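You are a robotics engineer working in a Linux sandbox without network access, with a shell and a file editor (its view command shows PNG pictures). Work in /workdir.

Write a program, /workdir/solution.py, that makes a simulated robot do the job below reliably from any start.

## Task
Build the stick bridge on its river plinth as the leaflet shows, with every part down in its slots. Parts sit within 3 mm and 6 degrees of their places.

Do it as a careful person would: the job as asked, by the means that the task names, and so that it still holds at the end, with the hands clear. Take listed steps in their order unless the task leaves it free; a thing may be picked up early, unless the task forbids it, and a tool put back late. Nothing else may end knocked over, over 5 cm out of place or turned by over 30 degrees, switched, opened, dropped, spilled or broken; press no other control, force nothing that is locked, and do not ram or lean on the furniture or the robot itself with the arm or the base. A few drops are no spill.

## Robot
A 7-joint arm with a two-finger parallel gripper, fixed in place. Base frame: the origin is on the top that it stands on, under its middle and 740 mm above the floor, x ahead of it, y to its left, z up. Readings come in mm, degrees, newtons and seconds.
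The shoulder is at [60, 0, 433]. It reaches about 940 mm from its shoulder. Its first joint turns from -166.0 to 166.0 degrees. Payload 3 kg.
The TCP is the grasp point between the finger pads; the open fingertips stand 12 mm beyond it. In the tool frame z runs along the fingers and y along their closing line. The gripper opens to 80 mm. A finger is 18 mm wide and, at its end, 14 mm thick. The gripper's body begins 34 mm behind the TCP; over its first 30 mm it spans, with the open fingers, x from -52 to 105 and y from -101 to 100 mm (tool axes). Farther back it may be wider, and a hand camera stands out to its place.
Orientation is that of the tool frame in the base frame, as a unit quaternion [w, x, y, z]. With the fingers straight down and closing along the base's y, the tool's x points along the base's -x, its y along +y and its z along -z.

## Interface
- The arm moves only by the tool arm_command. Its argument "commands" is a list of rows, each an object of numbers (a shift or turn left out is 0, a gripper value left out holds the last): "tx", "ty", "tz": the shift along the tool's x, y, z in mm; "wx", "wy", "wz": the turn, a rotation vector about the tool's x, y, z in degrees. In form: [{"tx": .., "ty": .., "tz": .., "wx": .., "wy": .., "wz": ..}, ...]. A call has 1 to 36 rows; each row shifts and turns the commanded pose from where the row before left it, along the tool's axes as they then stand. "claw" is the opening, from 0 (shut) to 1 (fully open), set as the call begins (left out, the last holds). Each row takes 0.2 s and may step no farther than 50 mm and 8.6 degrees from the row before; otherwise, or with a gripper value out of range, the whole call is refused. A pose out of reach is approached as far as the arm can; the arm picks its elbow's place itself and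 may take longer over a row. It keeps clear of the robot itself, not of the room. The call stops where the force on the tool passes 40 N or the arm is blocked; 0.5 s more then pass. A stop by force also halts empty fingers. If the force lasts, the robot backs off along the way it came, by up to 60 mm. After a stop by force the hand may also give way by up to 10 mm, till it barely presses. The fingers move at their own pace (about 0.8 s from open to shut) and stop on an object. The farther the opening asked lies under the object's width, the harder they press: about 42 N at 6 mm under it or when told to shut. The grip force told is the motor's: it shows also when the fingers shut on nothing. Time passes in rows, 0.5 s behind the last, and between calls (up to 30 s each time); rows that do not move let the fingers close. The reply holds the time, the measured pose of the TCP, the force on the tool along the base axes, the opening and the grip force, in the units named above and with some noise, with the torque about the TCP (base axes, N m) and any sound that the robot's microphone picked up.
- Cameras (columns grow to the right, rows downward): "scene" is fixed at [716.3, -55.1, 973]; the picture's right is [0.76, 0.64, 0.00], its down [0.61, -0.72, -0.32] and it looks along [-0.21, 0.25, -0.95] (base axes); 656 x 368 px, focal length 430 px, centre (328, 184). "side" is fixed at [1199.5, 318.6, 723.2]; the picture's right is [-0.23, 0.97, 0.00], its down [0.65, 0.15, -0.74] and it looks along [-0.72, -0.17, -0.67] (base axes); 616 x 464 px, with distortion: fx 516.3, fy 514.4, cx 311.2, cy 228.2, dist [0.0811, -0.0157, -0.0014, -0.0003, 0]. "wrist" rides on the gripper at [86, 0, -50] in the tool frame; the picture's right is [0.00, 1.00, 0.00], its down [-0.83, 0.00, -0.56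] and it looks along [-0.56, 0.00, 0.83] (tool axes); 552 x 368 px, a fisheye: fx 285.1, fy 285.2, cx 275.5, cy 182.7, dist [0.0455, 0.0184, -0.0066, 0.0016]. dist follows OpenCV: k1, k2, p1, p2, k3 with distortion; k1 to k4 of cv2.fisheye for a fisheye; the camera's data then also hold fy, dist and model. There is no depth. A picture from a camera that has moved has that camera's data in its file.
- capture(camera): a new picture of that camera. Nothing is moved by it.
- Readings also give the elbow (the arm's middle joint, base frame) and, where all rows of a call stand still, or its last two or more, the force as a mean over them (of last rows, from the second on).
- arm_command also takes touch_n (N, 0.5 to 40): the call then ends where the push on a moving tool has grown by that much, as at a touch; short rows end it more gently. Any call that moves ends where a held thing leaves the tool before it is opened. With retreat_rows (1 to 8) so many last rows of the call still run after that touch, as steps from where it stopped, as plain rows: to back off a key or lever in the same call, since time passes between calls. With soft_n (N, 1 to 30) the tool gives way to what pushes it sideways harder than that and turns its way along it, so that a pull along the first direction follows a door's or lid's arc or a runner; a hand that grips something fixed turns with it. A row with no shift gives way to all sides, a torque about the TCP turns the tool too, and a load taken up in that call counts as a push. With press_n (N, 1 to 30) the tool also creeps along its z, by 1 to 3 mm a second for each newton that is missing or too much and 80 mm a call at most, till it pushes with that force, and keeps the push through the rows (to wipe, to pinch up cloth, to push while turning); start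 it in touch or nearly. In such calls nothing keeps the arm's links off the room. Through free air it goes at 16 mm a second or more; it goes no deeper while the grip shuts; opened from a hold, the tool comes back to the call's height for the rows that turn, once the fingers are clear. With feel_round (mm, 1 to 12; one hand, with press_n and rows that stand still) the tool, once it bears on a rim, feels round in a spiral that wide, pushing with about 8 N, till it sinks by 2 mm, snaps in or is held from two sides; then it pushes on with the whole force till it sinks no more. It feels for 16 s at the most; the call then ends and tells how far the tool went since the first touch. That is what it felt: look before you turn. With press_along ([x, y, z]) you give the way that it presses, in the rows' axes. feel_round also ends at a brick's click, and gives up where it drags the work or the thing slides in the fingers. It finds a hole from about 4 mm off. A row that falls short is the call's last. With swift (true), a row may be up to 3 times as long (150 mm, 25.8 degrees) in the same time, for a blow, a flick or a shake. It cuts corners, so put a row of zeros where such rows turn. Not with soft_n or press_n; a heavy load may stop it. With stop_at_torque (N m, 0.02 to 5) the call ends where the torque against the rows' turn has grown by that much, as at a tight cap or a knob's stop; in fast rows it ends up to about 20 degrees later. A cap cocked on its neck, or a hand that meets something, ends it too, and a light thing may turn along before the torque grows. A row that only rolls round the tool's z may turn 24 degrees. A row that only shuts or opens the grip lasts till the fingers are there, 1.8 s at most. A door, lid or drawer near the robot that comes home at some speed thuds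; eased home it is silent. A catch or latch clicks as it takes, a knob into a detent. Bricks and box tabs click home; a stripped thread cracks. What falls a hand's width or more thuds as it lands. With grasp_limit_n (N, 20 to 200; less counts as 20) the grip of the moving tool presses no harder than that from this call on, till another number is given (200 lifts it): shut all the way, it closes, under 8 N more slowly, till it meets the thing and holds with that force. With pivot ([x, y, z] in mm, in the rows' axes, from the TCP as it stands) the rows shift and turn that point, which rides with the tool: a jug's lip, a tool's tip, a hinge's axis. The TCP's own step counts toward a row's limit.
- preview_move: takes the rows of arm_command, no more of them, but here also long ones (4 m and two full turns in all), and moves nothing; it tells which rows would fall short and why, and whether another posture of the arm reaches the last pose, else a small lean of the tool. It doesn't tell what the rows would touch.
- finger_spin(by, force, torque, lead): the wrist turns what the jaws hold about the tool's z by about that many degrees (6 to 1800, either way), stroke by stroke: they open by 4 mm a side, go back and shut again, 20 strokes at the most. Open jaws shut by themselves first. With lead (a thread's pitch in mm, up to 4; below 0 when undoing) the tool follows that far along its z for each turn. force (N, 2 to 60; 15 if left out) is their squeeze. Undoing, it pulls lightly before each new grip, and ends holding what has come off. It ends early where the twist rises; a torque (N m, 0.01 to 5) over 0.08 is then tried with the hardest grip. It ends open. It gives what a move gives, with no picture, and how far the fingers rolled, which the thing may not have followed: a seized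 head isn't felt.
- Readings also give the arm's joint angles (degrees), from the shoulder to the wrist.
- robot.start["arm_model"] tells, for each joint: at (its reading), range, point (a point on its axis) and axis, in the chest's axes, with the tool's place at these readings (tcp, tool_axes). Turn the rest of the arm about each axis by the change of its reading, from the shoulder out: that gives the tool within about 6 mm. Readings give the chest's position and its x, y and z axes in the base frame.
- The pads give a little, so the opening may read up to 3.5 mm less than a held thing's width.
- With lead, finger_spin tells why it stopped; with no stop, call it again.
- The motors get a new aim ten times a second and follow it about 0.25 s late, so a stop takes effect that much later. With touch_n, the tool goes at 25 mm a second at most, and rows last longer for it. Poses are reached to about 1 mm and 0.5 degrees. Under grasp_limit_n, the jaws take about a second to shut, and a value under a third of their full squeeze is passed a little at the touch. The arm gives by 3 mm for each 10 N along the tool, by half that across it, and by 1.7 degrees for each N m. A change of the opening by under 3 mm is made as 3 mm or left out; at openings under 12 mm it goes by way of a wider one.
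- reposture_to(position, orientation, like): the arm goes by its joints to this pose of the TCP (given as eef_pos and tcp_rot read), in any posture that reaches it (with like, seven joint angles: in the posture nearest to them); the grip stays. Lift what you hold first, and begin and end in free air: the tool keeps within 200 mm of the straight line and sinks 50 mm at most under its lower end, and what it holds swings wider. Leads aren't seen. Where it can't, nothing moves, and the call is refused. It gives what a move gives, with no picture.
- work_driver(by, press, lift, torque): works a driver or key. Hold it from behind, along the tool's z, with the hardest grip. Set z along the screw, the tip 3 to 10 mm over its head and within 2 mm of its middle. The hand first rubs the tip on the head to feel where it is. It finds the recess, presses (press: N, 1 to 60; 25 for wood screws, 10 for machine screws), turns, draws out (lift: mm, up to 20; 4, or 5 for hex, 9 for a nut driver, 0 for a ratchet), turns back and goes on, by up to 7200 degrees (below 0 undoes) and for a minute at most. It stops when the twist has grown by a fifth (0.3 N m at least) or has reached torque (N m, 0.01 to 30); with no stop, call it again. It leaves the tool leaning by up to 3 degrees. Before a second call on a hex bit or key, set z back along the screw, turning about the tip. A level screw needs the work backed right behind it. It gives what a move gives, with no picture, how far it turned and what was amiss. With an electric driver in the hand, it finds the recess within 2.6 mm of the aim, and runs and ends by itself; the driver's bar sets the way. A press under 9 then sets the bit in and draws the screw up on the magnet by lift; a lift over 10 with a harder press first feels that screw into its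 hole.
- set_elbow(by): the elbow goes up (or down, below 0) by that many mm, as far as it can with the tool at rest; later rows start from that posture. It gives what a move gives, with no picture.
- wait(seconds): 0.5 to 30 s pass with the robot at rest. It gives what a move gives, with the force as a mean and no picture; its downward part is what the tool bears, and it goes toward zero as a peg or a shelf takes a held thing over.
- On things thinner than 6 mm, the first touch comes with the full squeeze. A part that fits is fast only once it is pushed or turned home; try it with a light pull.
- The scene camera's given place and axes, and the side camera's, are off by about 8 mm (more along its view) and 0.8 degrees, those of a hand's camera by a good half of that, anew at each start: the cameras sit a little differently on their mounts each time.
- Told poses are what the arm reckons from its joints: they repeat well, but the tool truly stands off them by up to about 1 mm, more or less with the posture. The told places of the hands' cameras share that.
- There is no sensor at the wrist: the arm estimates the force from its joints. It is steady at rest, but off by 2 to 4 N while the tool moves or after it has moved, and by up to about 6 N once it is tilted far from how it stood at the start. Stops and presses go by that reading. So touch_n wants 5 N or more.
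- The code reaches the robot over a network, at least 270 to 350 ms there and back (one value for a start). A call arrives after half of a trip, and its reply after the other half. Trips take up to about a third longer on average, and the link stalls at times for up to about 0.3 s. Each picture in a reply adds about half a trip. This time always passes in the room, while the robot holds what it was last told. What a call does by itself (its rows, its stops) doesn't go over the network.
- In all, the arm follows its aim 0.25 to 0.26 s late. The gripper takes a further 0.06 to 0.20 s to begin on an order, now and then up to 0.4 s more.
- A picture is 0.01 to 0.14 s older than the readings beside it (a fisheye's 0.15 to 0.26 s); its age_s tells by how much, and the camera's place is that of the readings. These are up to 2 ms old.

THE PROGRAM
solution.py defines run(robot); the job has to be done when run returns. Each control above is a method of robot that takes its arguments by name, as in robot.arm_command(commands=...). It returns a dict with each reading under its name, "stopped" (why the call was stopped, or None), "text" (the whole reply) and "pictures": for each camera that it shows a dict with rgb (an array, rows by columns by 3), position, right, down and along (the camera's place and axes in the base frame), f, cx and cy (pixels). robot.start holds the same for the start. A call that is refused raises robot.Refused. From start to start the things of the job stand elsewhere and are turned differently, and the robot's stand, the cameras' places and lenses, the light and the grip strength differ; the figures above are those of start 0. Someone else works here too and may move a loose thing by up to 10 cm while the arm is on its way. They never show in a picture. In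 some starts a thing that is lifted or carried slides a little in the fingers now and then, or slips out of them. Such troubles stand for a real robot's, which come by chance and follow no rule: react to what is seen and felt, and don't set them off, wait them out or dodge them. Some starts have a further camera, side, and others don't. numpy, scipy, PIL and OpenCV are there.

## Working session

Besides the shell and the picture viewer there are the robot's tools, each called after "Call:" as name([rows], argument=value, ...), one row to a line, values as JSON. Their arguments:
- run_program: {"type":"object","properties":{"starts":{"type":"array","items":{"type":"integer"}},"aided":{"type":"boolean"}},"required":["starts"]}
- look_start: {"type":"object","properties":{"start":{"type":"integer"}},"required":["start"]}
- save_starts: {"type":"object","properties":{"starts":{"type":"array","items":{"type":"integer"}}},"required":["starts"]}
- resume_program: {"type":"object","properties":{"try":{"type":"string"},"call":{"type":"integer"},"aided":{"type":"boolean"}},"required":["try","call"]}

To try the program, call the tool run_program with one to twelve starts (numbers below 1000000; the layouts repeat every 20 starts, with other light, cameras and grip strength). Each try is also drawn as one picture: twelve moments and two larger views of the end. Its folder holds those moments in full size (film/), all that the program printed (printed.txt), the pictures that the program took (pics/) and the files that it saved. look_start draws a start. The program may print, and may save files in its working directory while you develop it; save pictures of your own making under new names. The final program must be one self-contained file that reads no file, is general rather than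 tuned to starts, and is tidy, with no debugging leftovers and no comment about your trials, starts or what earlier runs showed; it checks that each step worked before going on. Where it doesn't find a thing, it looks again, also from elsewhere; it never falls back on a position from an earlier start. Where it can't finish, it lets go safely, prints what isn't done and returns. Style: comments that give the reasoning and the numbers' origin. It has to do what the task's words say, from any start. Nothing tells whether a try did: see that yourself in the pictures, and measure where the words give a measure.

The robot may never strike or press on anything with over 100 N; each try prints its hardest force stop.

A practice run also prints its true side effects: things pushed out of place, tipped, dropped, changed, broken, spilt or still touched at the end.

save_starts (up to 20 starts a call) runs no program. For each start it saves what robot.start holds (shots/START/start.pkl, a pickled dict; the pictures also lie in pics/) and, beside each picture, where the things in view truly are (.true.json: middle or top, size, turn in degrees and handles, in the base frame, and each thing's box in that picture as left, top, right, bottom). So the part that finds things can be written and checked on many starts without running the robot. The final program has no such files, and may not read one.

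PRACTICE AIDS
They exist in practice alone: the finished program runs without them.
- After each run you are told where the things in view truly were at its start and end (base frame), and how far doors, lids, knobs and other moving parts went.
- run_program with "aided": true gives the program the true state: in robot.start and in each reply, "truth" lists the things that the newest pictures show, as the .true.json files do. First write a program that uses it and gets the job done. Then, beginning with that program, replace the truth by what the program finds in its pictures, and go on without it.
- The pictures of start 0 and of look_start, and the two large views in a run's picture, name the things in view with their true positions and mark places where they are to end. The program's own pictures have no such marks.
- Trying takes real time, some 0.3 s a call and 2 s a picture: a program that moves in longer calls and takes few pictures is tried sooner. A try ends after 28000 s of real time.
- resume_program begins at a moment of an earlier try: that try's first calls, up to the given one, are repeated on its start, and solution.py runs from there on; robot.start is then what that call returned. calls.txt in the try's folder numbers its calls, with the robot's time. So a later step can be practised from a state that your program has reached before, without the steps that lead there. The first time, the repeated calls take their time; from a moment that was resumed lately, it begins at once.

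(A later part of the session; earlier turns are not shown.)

View /workdir/pics/a.png

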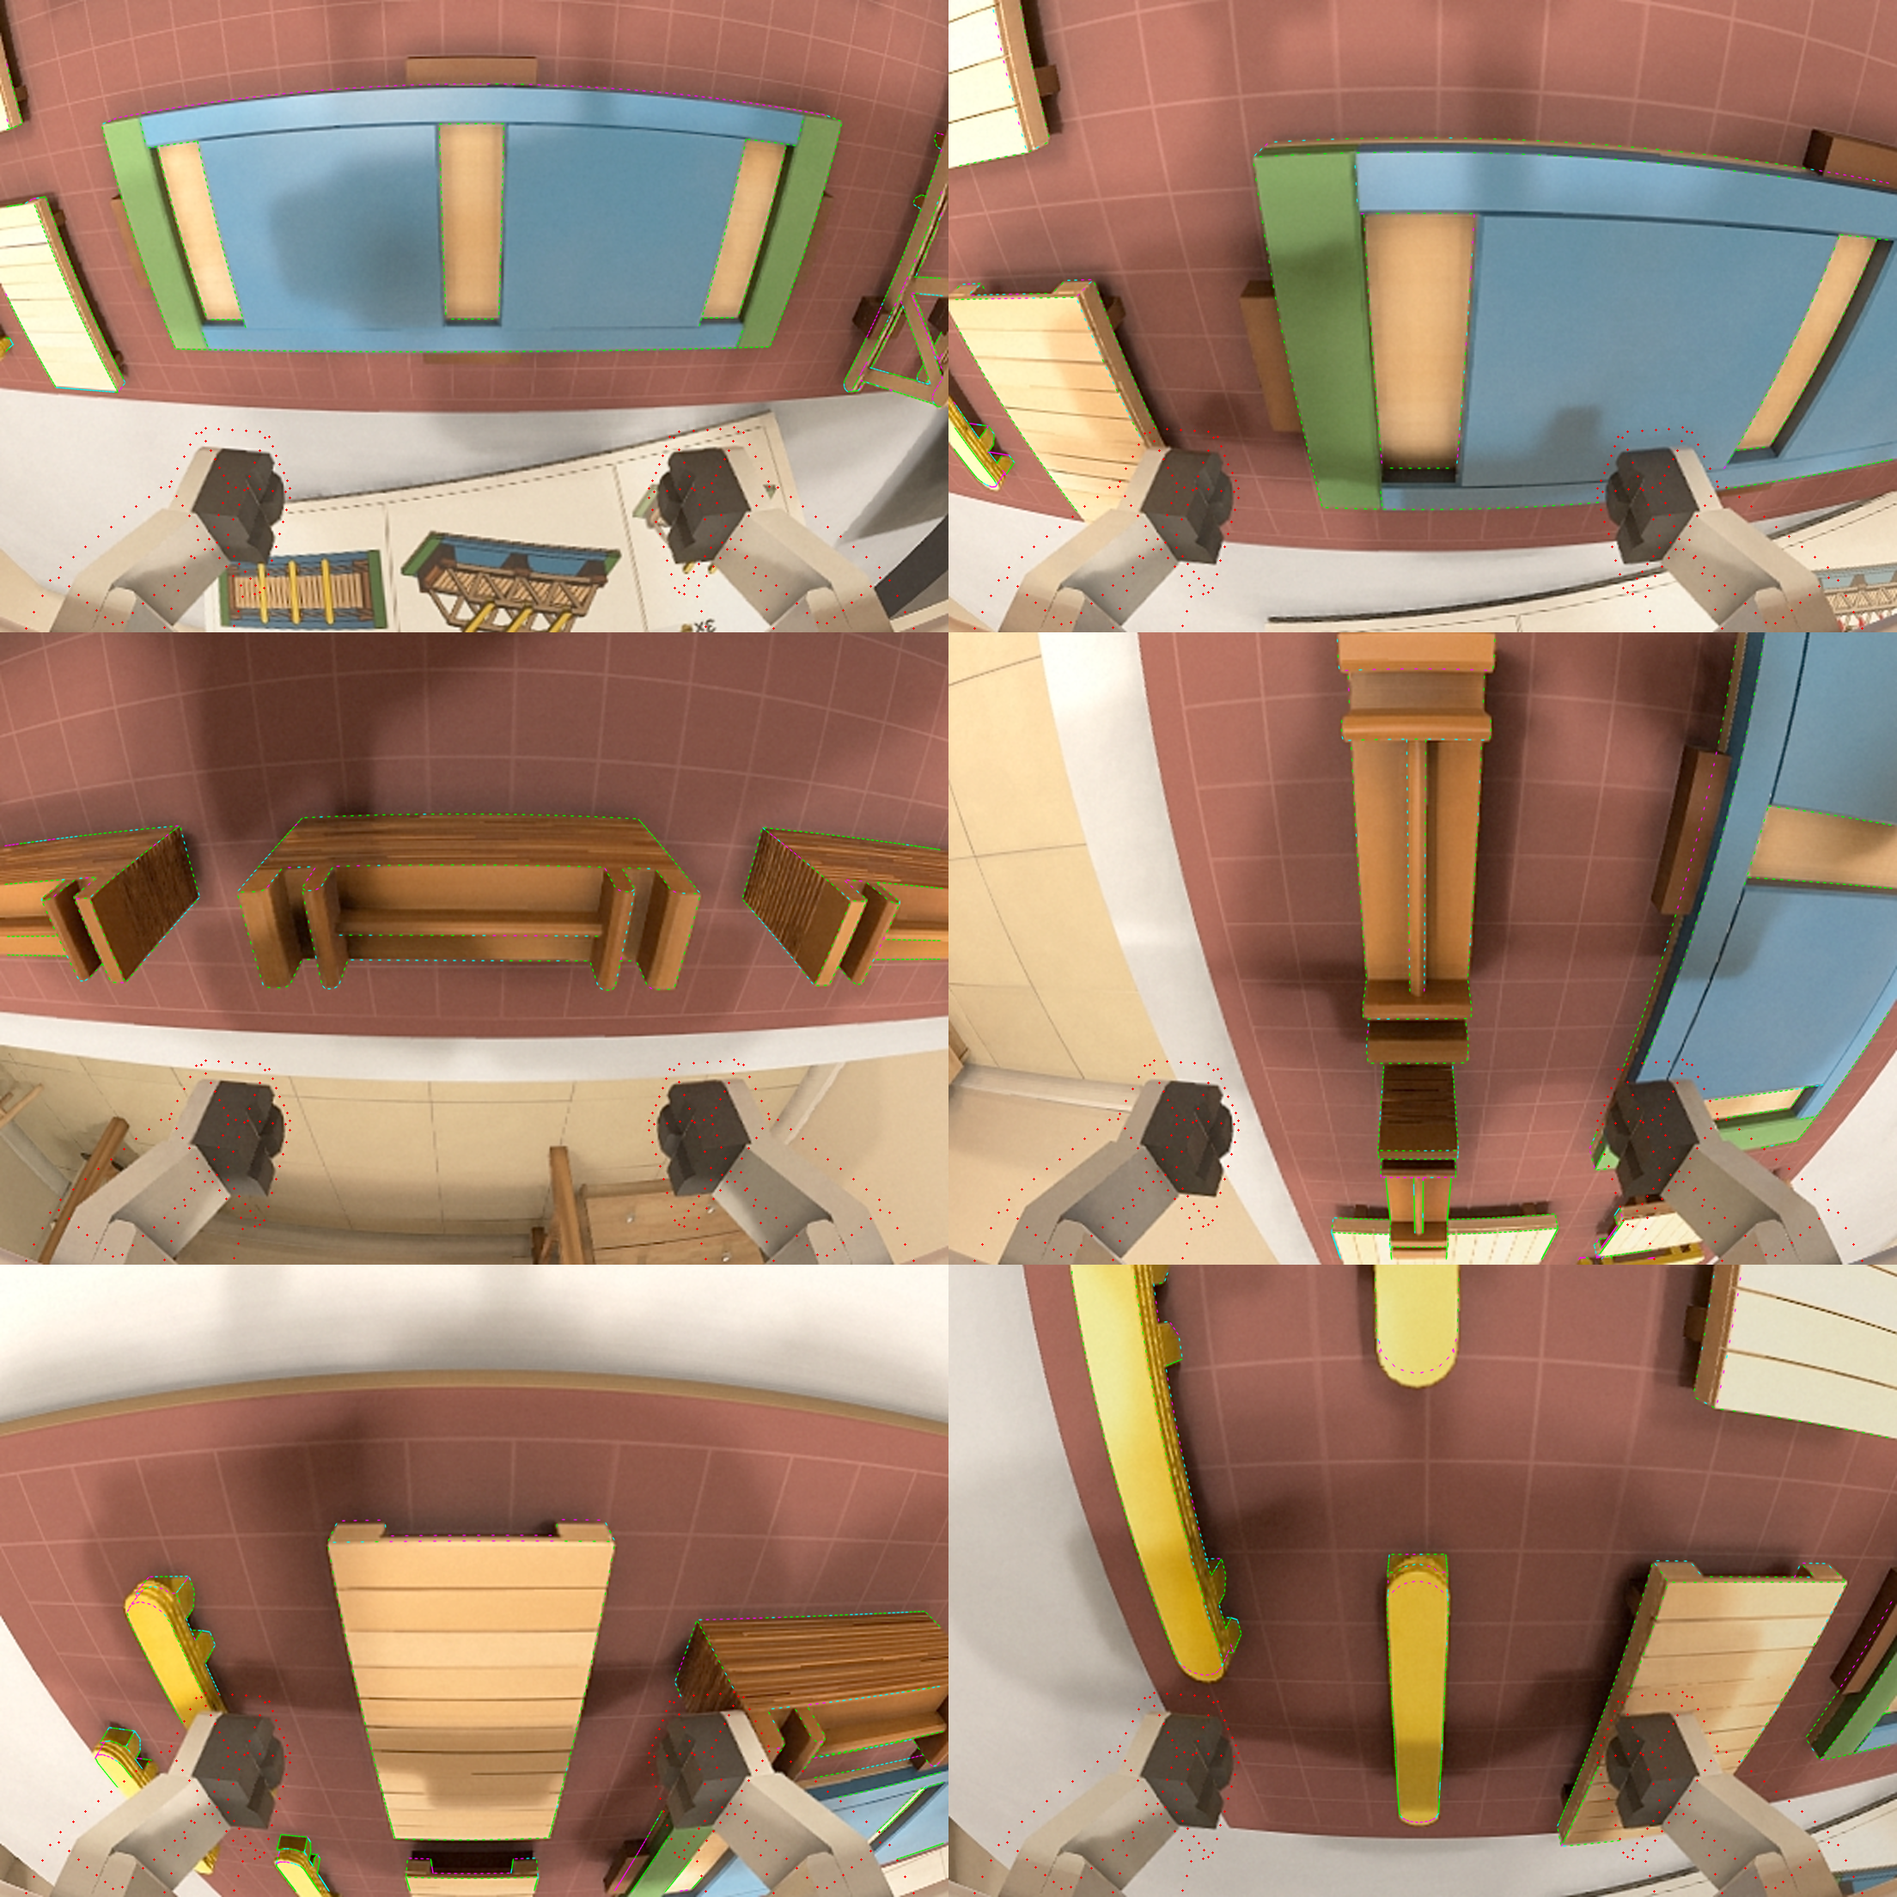

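View /workdir/pics/b.png

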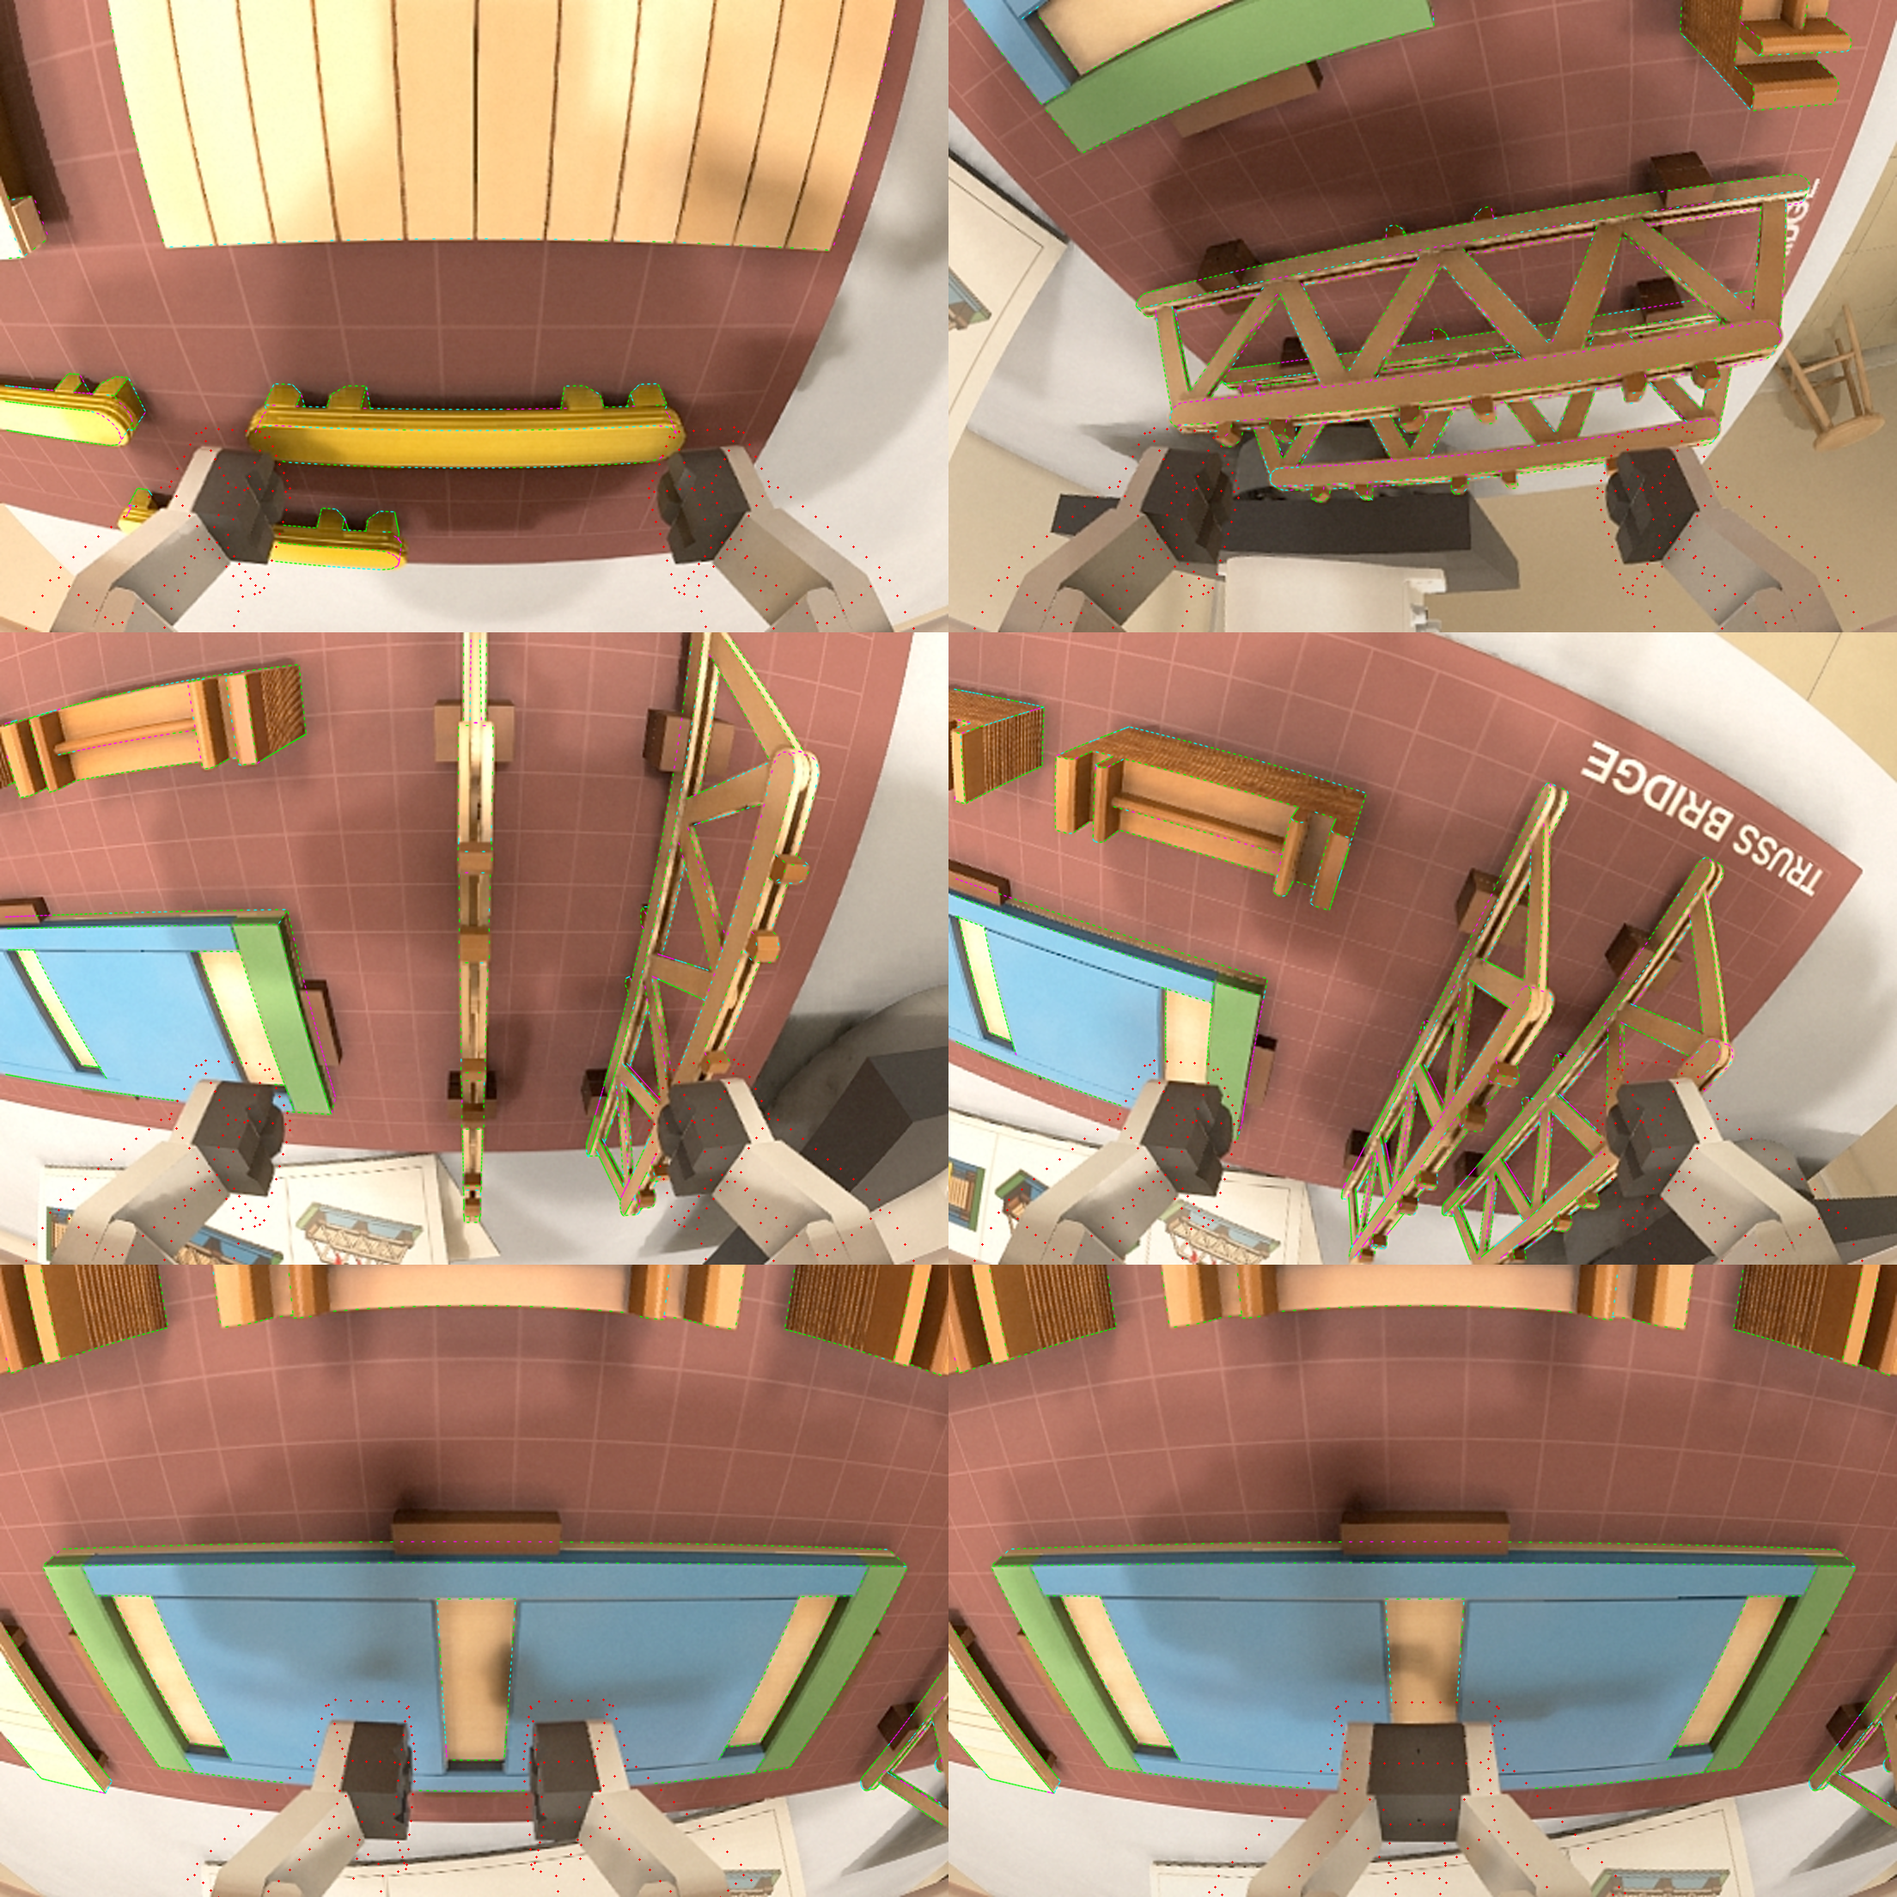

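```bash
cd /workdir && ls -la . src dev runs && cat src/a_geometry.py
```

```text
.:
total 40
drwxr-xr-x  8 agent agent 4096 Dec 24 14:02 .
drwxr-xr-x 22 root  root  4096 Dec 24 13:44 ..
drwxr-xr-x  2 agent agent 4096 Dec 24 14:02 dev
-rw-r--r--  1 agent agent 1096 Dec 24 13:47 lay.py
drwxr-xr-x  2 agent agent 4096 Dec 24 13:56 pics
drwxr-xr-x  6 agent agent 4096 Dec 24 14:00 runs
drwxr-xr-x 20 agent agent 4096 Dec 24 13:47 shots
-rw-r--r--  1 agent agent 2344 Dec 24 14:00 solution.py
drwxr-xr-x  2 agent agent 4096 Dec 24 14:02 src
drwxr-xr-x  3 agent agent 4096 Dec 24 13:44 start0

dev:
total 18520
drwxr-xr-x 2 agent agent     4096 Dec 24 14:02 .
drwxr-xr-x 8 agent agent     4096 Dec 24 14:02 ..
-rw-r--r-- 1 agent agent     1314 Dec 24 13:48 base.py
-rw-r--r-- 1 agent agent     1078 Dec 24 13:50 cam.py
-rw-r--r-- 1 agent agent     1032 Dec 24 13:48 ex1.py
-rw-r--r-- 1 agent agent     2437 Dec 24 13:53 ex2.py
-rw-r--r-- 1 agent agent     1030 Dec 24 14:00 ex3.py
-rw-r--r-- 1 agent agent     3249 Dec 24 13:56 gridfit.py
-rw-r--r-- 1 agent agent     1448 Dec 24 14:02 lib.py
-rw-r--r-- 1 agent agent      515 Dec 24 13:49 mont.py
-rw-r--r-- 1 agent agent      842 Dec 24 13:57 orth.py
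-rw-r--r-- 1 agent agent 18911221 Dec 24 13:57 posed.pkl
-rw-r--r-- 1 agent agent      955 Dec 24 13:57 t1.py
-rw-r--r-- 1 agent agent     1298 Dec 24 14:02 t2.py

runs:
total 24
drwxr-xr-x 6 agent agent 4096 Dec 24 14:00 .
drwxr-xr-x 8 agent agent 4096 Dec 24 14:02 ..
drwxr-xr-x 3 agent agent 4096 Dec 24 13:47 002_start1
drwxr-xr-x 4 agent agent 4096 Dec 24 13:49 003_start18
drwxr-xr-x 4 agent agent 4096 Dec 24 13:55 004_start18
drwxr-xr-x 4 agent agent 4096 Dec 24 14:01 005_start3

src:
total 36
drwxr-xr-x 2 agent agent 4096 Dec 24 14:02 .
drwxr-xr-x 8 agent agent 4096 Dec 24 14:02 ..
-rw-r--r-- 1 agent agent 9753 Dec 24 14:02 a_geometry.py
-rw-r--r-- 1 agent agent 9016 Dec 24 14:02 b_vision.py
-rw-r--r-- 1 agent agent  542 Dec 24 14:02 c_hand.py
"""Builds the stick bridge in the leaflet's order: piers, decks, trusses, ties.

The kit's fits have about 0.5 mm of play and 1 mm bevels, while the hand camera's told place is
several mm off. So the program first measures the camera's mount against the plinth, and then
measures every part by fitting the edges of its model to pictures: where it lies, how it sits in
the fingers, where its slots are, and where it has ended up.

Lengths are in mm and angles in degrees. A pose is a 4 x 4 matrix, in the base frame unless said.
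"""
import itertools

import cv2
import numpy as np
from scipy.spatial import ConvexHull
from scipy.spatial.transform import Rotation


# ------------------------------------------------------------------------------------------ poses

def pose(shift=(0, 0, 0), turn=(0, 0, 0)):
    """The pose with this shift and this rotation vector."""
    T = np.eye(4)
    T[:3, :3] = cv2.Rodrigues(np.radians(np.asarray(turn, float)))[0]
    T[:3, 3] = shift
    return T


def inv(T):
    return np.linalg.inv(T)


def moved(T, points):
    return points @ T[:3, :3].T + T[:3, 3]


def turn_of(T):
    return Rotation.from_matrix(T[:3, :3]).as_rotvec(degrees=True)


def heading(v):
    return np.degrees(np.arctan2(v[1], v[0]))


def wrap(angle):
    return (angle + 180) % 360 - 180


def unit(v):
    return v / (np.linalg.norm(v, axis=-1, keepdims=True) + 1e-12)


def raised(T, dz):
    return pose((0, 0, dz)) @ T


def apart(A, B):
    """Distance and angle between two poses."""
    return np.linalg.norm(A[:3, 3] - B[:3, 3]), np.linalg.norm(turn_of(inv(A) @ B))


def between(A, B, share):
    """The pose that lies this share of the way from A to B."""
    T = A @ pose(turn=share * turn_of(inv(A) @ B))
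    T[:3, 3] = A[:3, 3] + share * (B[:3, 3] - A[:3, 3])
    return T


def tool_pose(place, yaw, lean=0):
    """Fingers down, the camera looking toward the heading yaw; a lean over 0 lifts the camera."""
    return pose(place, (0, 0, yaw)) @ pose(turn=(0, 180 + lean, 0))


def yaw_of(tool):
    return heading(tool[:3, 1]) - 90


HALF_TURN = pose(turn=(0, 0, 180))


# ----------------------------------------------------------------------------------------- shapes

def prism(outline, axis, low, high):
    """The corners of a convex outline that is drawn out along an axis."""
    outline = np.array(outline, float)
    return np.vstack([np.insert(outline, axis, end, axis=1) for end in (low, high)])


def box(x, y, z):
    return np.array(list(itertools.product(x, y, z)), float)


def rounded(half_length, radius, middle=0):
    """The outline of a stick with round ends."""
    arc = np.radians(np.linspace(-90, 90, 7))
    return [(side * (half_length - radius + radius * np.cos(a)), middle + radius * np.sin(a))
            for side in (1, -1) for a in arc]


def both_sides(axis, *solids):
    mirror = np.where(np.arange(3) == axis, -1, 1)
    return [*solids, *(solid * mirror for solid in solids)]


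class Shape:
    """A union of convex solids, with points along its edges for fitting and for clearance tests.

    marks are further edges that show in a picture: pairs of end points on a face that looks up.
    """

    def __init__(self, solids, marks=(), spacing=2.5):
        hulls = [ConvexHull(solid) for solid in solids]
        faces = [np.unique(hull.equations.round(6), axis=0) for hull in hulls]
        most = max(map(len, faces))
        self.planes = np.array([np.resize(f, (most, 4)) for f in faces], np.float32)
        self.corners = np.vstack(solids)
        self.low, self.high = self.corners.min(0), self.corners.max(0)
        self.middle = (self.low + self.high) / 2
        self.radius = np.linalg.norm(self.high - self.middle)

        def along(a, b, *normals):
            n = max(1, round(np.linalg.norm(b - a) / spacing))
            return [np.r_[a + (b - a) * (i + 0.5) / n, unit(b - a), *normals] for i in range(n)]

        rows = []
        for hull in hulls:
            for i, corner in itertools.product(range(len(hull.simplices)), range(3)):
                j = hull.neighbors[i, corner]
                one, other = hull.equations[i, :3], hull.equations[j, :3]
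                if i < j and one @ other < 0.9999:
                    rows += along(*hull.points[np.delete(hull.simplices[i], corner)], one, other)
        rows = np.array(rows)
        self.skin = np.vstack([rows[:, :3], self.corners])
        # An edge that another solid covers or continues is no edge of the whole.
        at, one, other = rows[:, :3], rows[:, 6:9], rows[:, 9:]
        free = np.all([self.distance(at + 0.2 * unit(way)) > 0
                       for way in (one + other, one - other, other - one)], axis=0)
        rows = rows[free]
        sharp = np.sum(rows[:, 6:9] * rows[:, 9:], axis=1) < 0.5
        up = (0, 0, 1)
        drawn = [row for a, b in marks for row in along(np.array(a), np.array(b), up, up)]
        self.sharp = np.r_[sharp, np.ones(len(drawn), bool)]
        rows = np.vstack([rows, *drawn])
        self.points, self.tangents, self.normals = rows[:, :3], rows[:, 3:6], rows[:, 6:]

    def distance(self, points):
        """How far points lie outside (a lower bound; below 0 inside)."""
        sides = self.planes[..., :3] @ points.T.astype(np.float32) + self.planes[..., 3:]
        return sides.max(1).min(0)

    def hides(self, eye, points):
        """Whether the shape lies between the eye and each point."""
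        start = (self.planes[..., :3] @ eye + self.planes[..., 3])[..., None].astype(np.float32)
        rate = self.planes[..., :3] @ (points - eye).T.astype(np.float32)
        cut = -start / np.where(np.abs(rate) < 1e-6, 1e-6, rate)
        enter = np.where(rate <= -1e-6, cut, 0).max(1)
        leave = np.where(rate > -1e-6, cut, 1).min(1)
        return (enter < leave).any(0)


def clearance(shape, T, other, other_T):
    """The gap between two placed shapes; exact only where it is small."""
    gap = 50.0
    if np.linalg.norm(moved(T, shape.middle) - moved(other_T, other.middle)) \
            > shape.radius + other.radius + gap:
        return gap
    into = inv(other_T) @ T
    for solid, points in ((other, moved(into, shape.skin)), (shape, moved(inv(into), other.skin))):
        near = np.all((points > solid.low - 20) & (points < solid.high + 20), axis=1)
        gap = min(gap, solid.distance(points[near]).min() if near.any() else 20.0)
    return gap


# ---------------------------------------------------------------------------------------- the kit
# The sizes are those of the kit's parts, measured in close pictures to about 0.3 mm. Each part has
# x along it, y across it and z up, and looks the same after a half turn about z.

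BOARD_Z = 19        # top of the craft board over the table
BAY = 57            # the trusses' bay: ties are one bay apart and piers two
TRUSS_Y = 33        # middle of the piers' slots
POCKET_Z = 4        # floor of the plinth's pockets over its foot
PIER_SEAT = 30      # decks and trusses rest this high on a pier
TRUSS_TOP = 61      # top chord's top over the bottom chord's underside
TIE_TEETH = 7       # a tie's teeth reach this far under its stick


def plinth_shape():
    bank = prism([(125.5, 4), (125.5, 10), (126.5, 11), (145, 11), (145, 4)], 1, -55, 55)
    water = prism([(11.5, 4), (11.5, 10), (12.5, 11), (101.5, 11), (102.5, 10), (102.5, 4)],
                  1, -43.5, 43.5)
    rail = prism([(42.5, 4), (42.5, 10), (43.5, 11), (55, 11), (55, 4)], 0, -126.5, 126.5)
    marks = [((x * 125.7, y * 44, 11.01), (x * 125.7, y * 54, 11.01))      # green meets blue
             for x in (1, -1) for y in (1, -1)]
    for middle, side in itertools.product((-2 * BAY, 0, 2 * BAY), (1, -1)):  # the pockets' floors
        marks += [((middle - 10, side * 42.45, 4.01), (middle + 10, side * 42.45, 4.01)),
                  ((middle + side * 11.45, -41, 4.01), (middle + side * 11.45, 41, 4.01))]
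    return Shape([box((-145, 145), (-55, 55), (0, 4)), *both_sides(0, bank, water),
                  *both_sides(1, rail)], marks, spacing=3)


def pier_shape():
    outer = prism([(36.5, 30), (36.5, 39), (37.5, 40), (42, 40), (42, 30)], 1, -11, 11)
    inner = prism([(26, 30), (26, 39), (27, 40), (28.5, 40), (29.5, 39), (29.5, 30)], 1, -11, 11)
    rib = prism([(-1.5, 30), (-1.5, 35), (-0.7, 36), (0.7, 36), (1.5, 35), (1.5, 30)], 0, -26, 26)
    return Shape([box((-42, 42), (-11, 11), (0, 30)), rib, *both_sides(0, outer, inner)], spacing=2)


def deck_shape():
    runner = box((-55, 55), (16, 25), (0, 6))
    return Shape([box((-55, 55), (-25, 25), (6, 8)), *both_sides(1, runner)])


def truss_shape():
    """Its origin is on the underside of the bottom chord; two lugs hang 6 mm below that."""
    chords = [prism(rounded(127, 4, 4), 1, -3, 3), prism(rounded(89.5, 4, 57), 1, -3, 3)]
    braces = [prism([(foot - 4.5, 4), (foot + 4.5, 4), (head + 4.5, 57), (head - 4.5, 57)], 1, -1, 1)
              for foot, head in BAY * np.array([(0, 0.5), (1, 0.5), (1, 1.5), (2, 1.5)])]
    lugs = [prism([(x + side * u, z) for u, z in ((6.7, 61), (6.7, 64), (9, 66.5), (12, 66.5),
                                                  (12, 61))], 1, -3, 3)
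            for x, side in ((0, 1), (BAY, -1), (BAY, 1))]
    hanging = prism([(12, 0), (12, -3), (15, -6), (18, -6), (18, 0)], 1, -3, 3)
    return Shape([*chords, *both_sides(0, *braces, *lugs, hanging)])


def tie_shape():
    inner = prism([(22, 7), (22, 0), (26.5, 0), (29.5, 3), (29.5, 7)], 1, -6, 6)
    outer = prism([(44, 7), (44, 0), (39.5, 0), (36.5, 3), (36.5, 7)], 1, -6, 6)
    return Shape([prism(rounded(46, 6), 2, 7, 13), *both_sides(0, inner, outer)], spacing=1.5)


SHAPES = {'plinth': plinth_shape(), 'pier': pier_shape(), 'deck': deck_shape(),
          'truss': truss_shape(), 'tie': tie_shape()}
```

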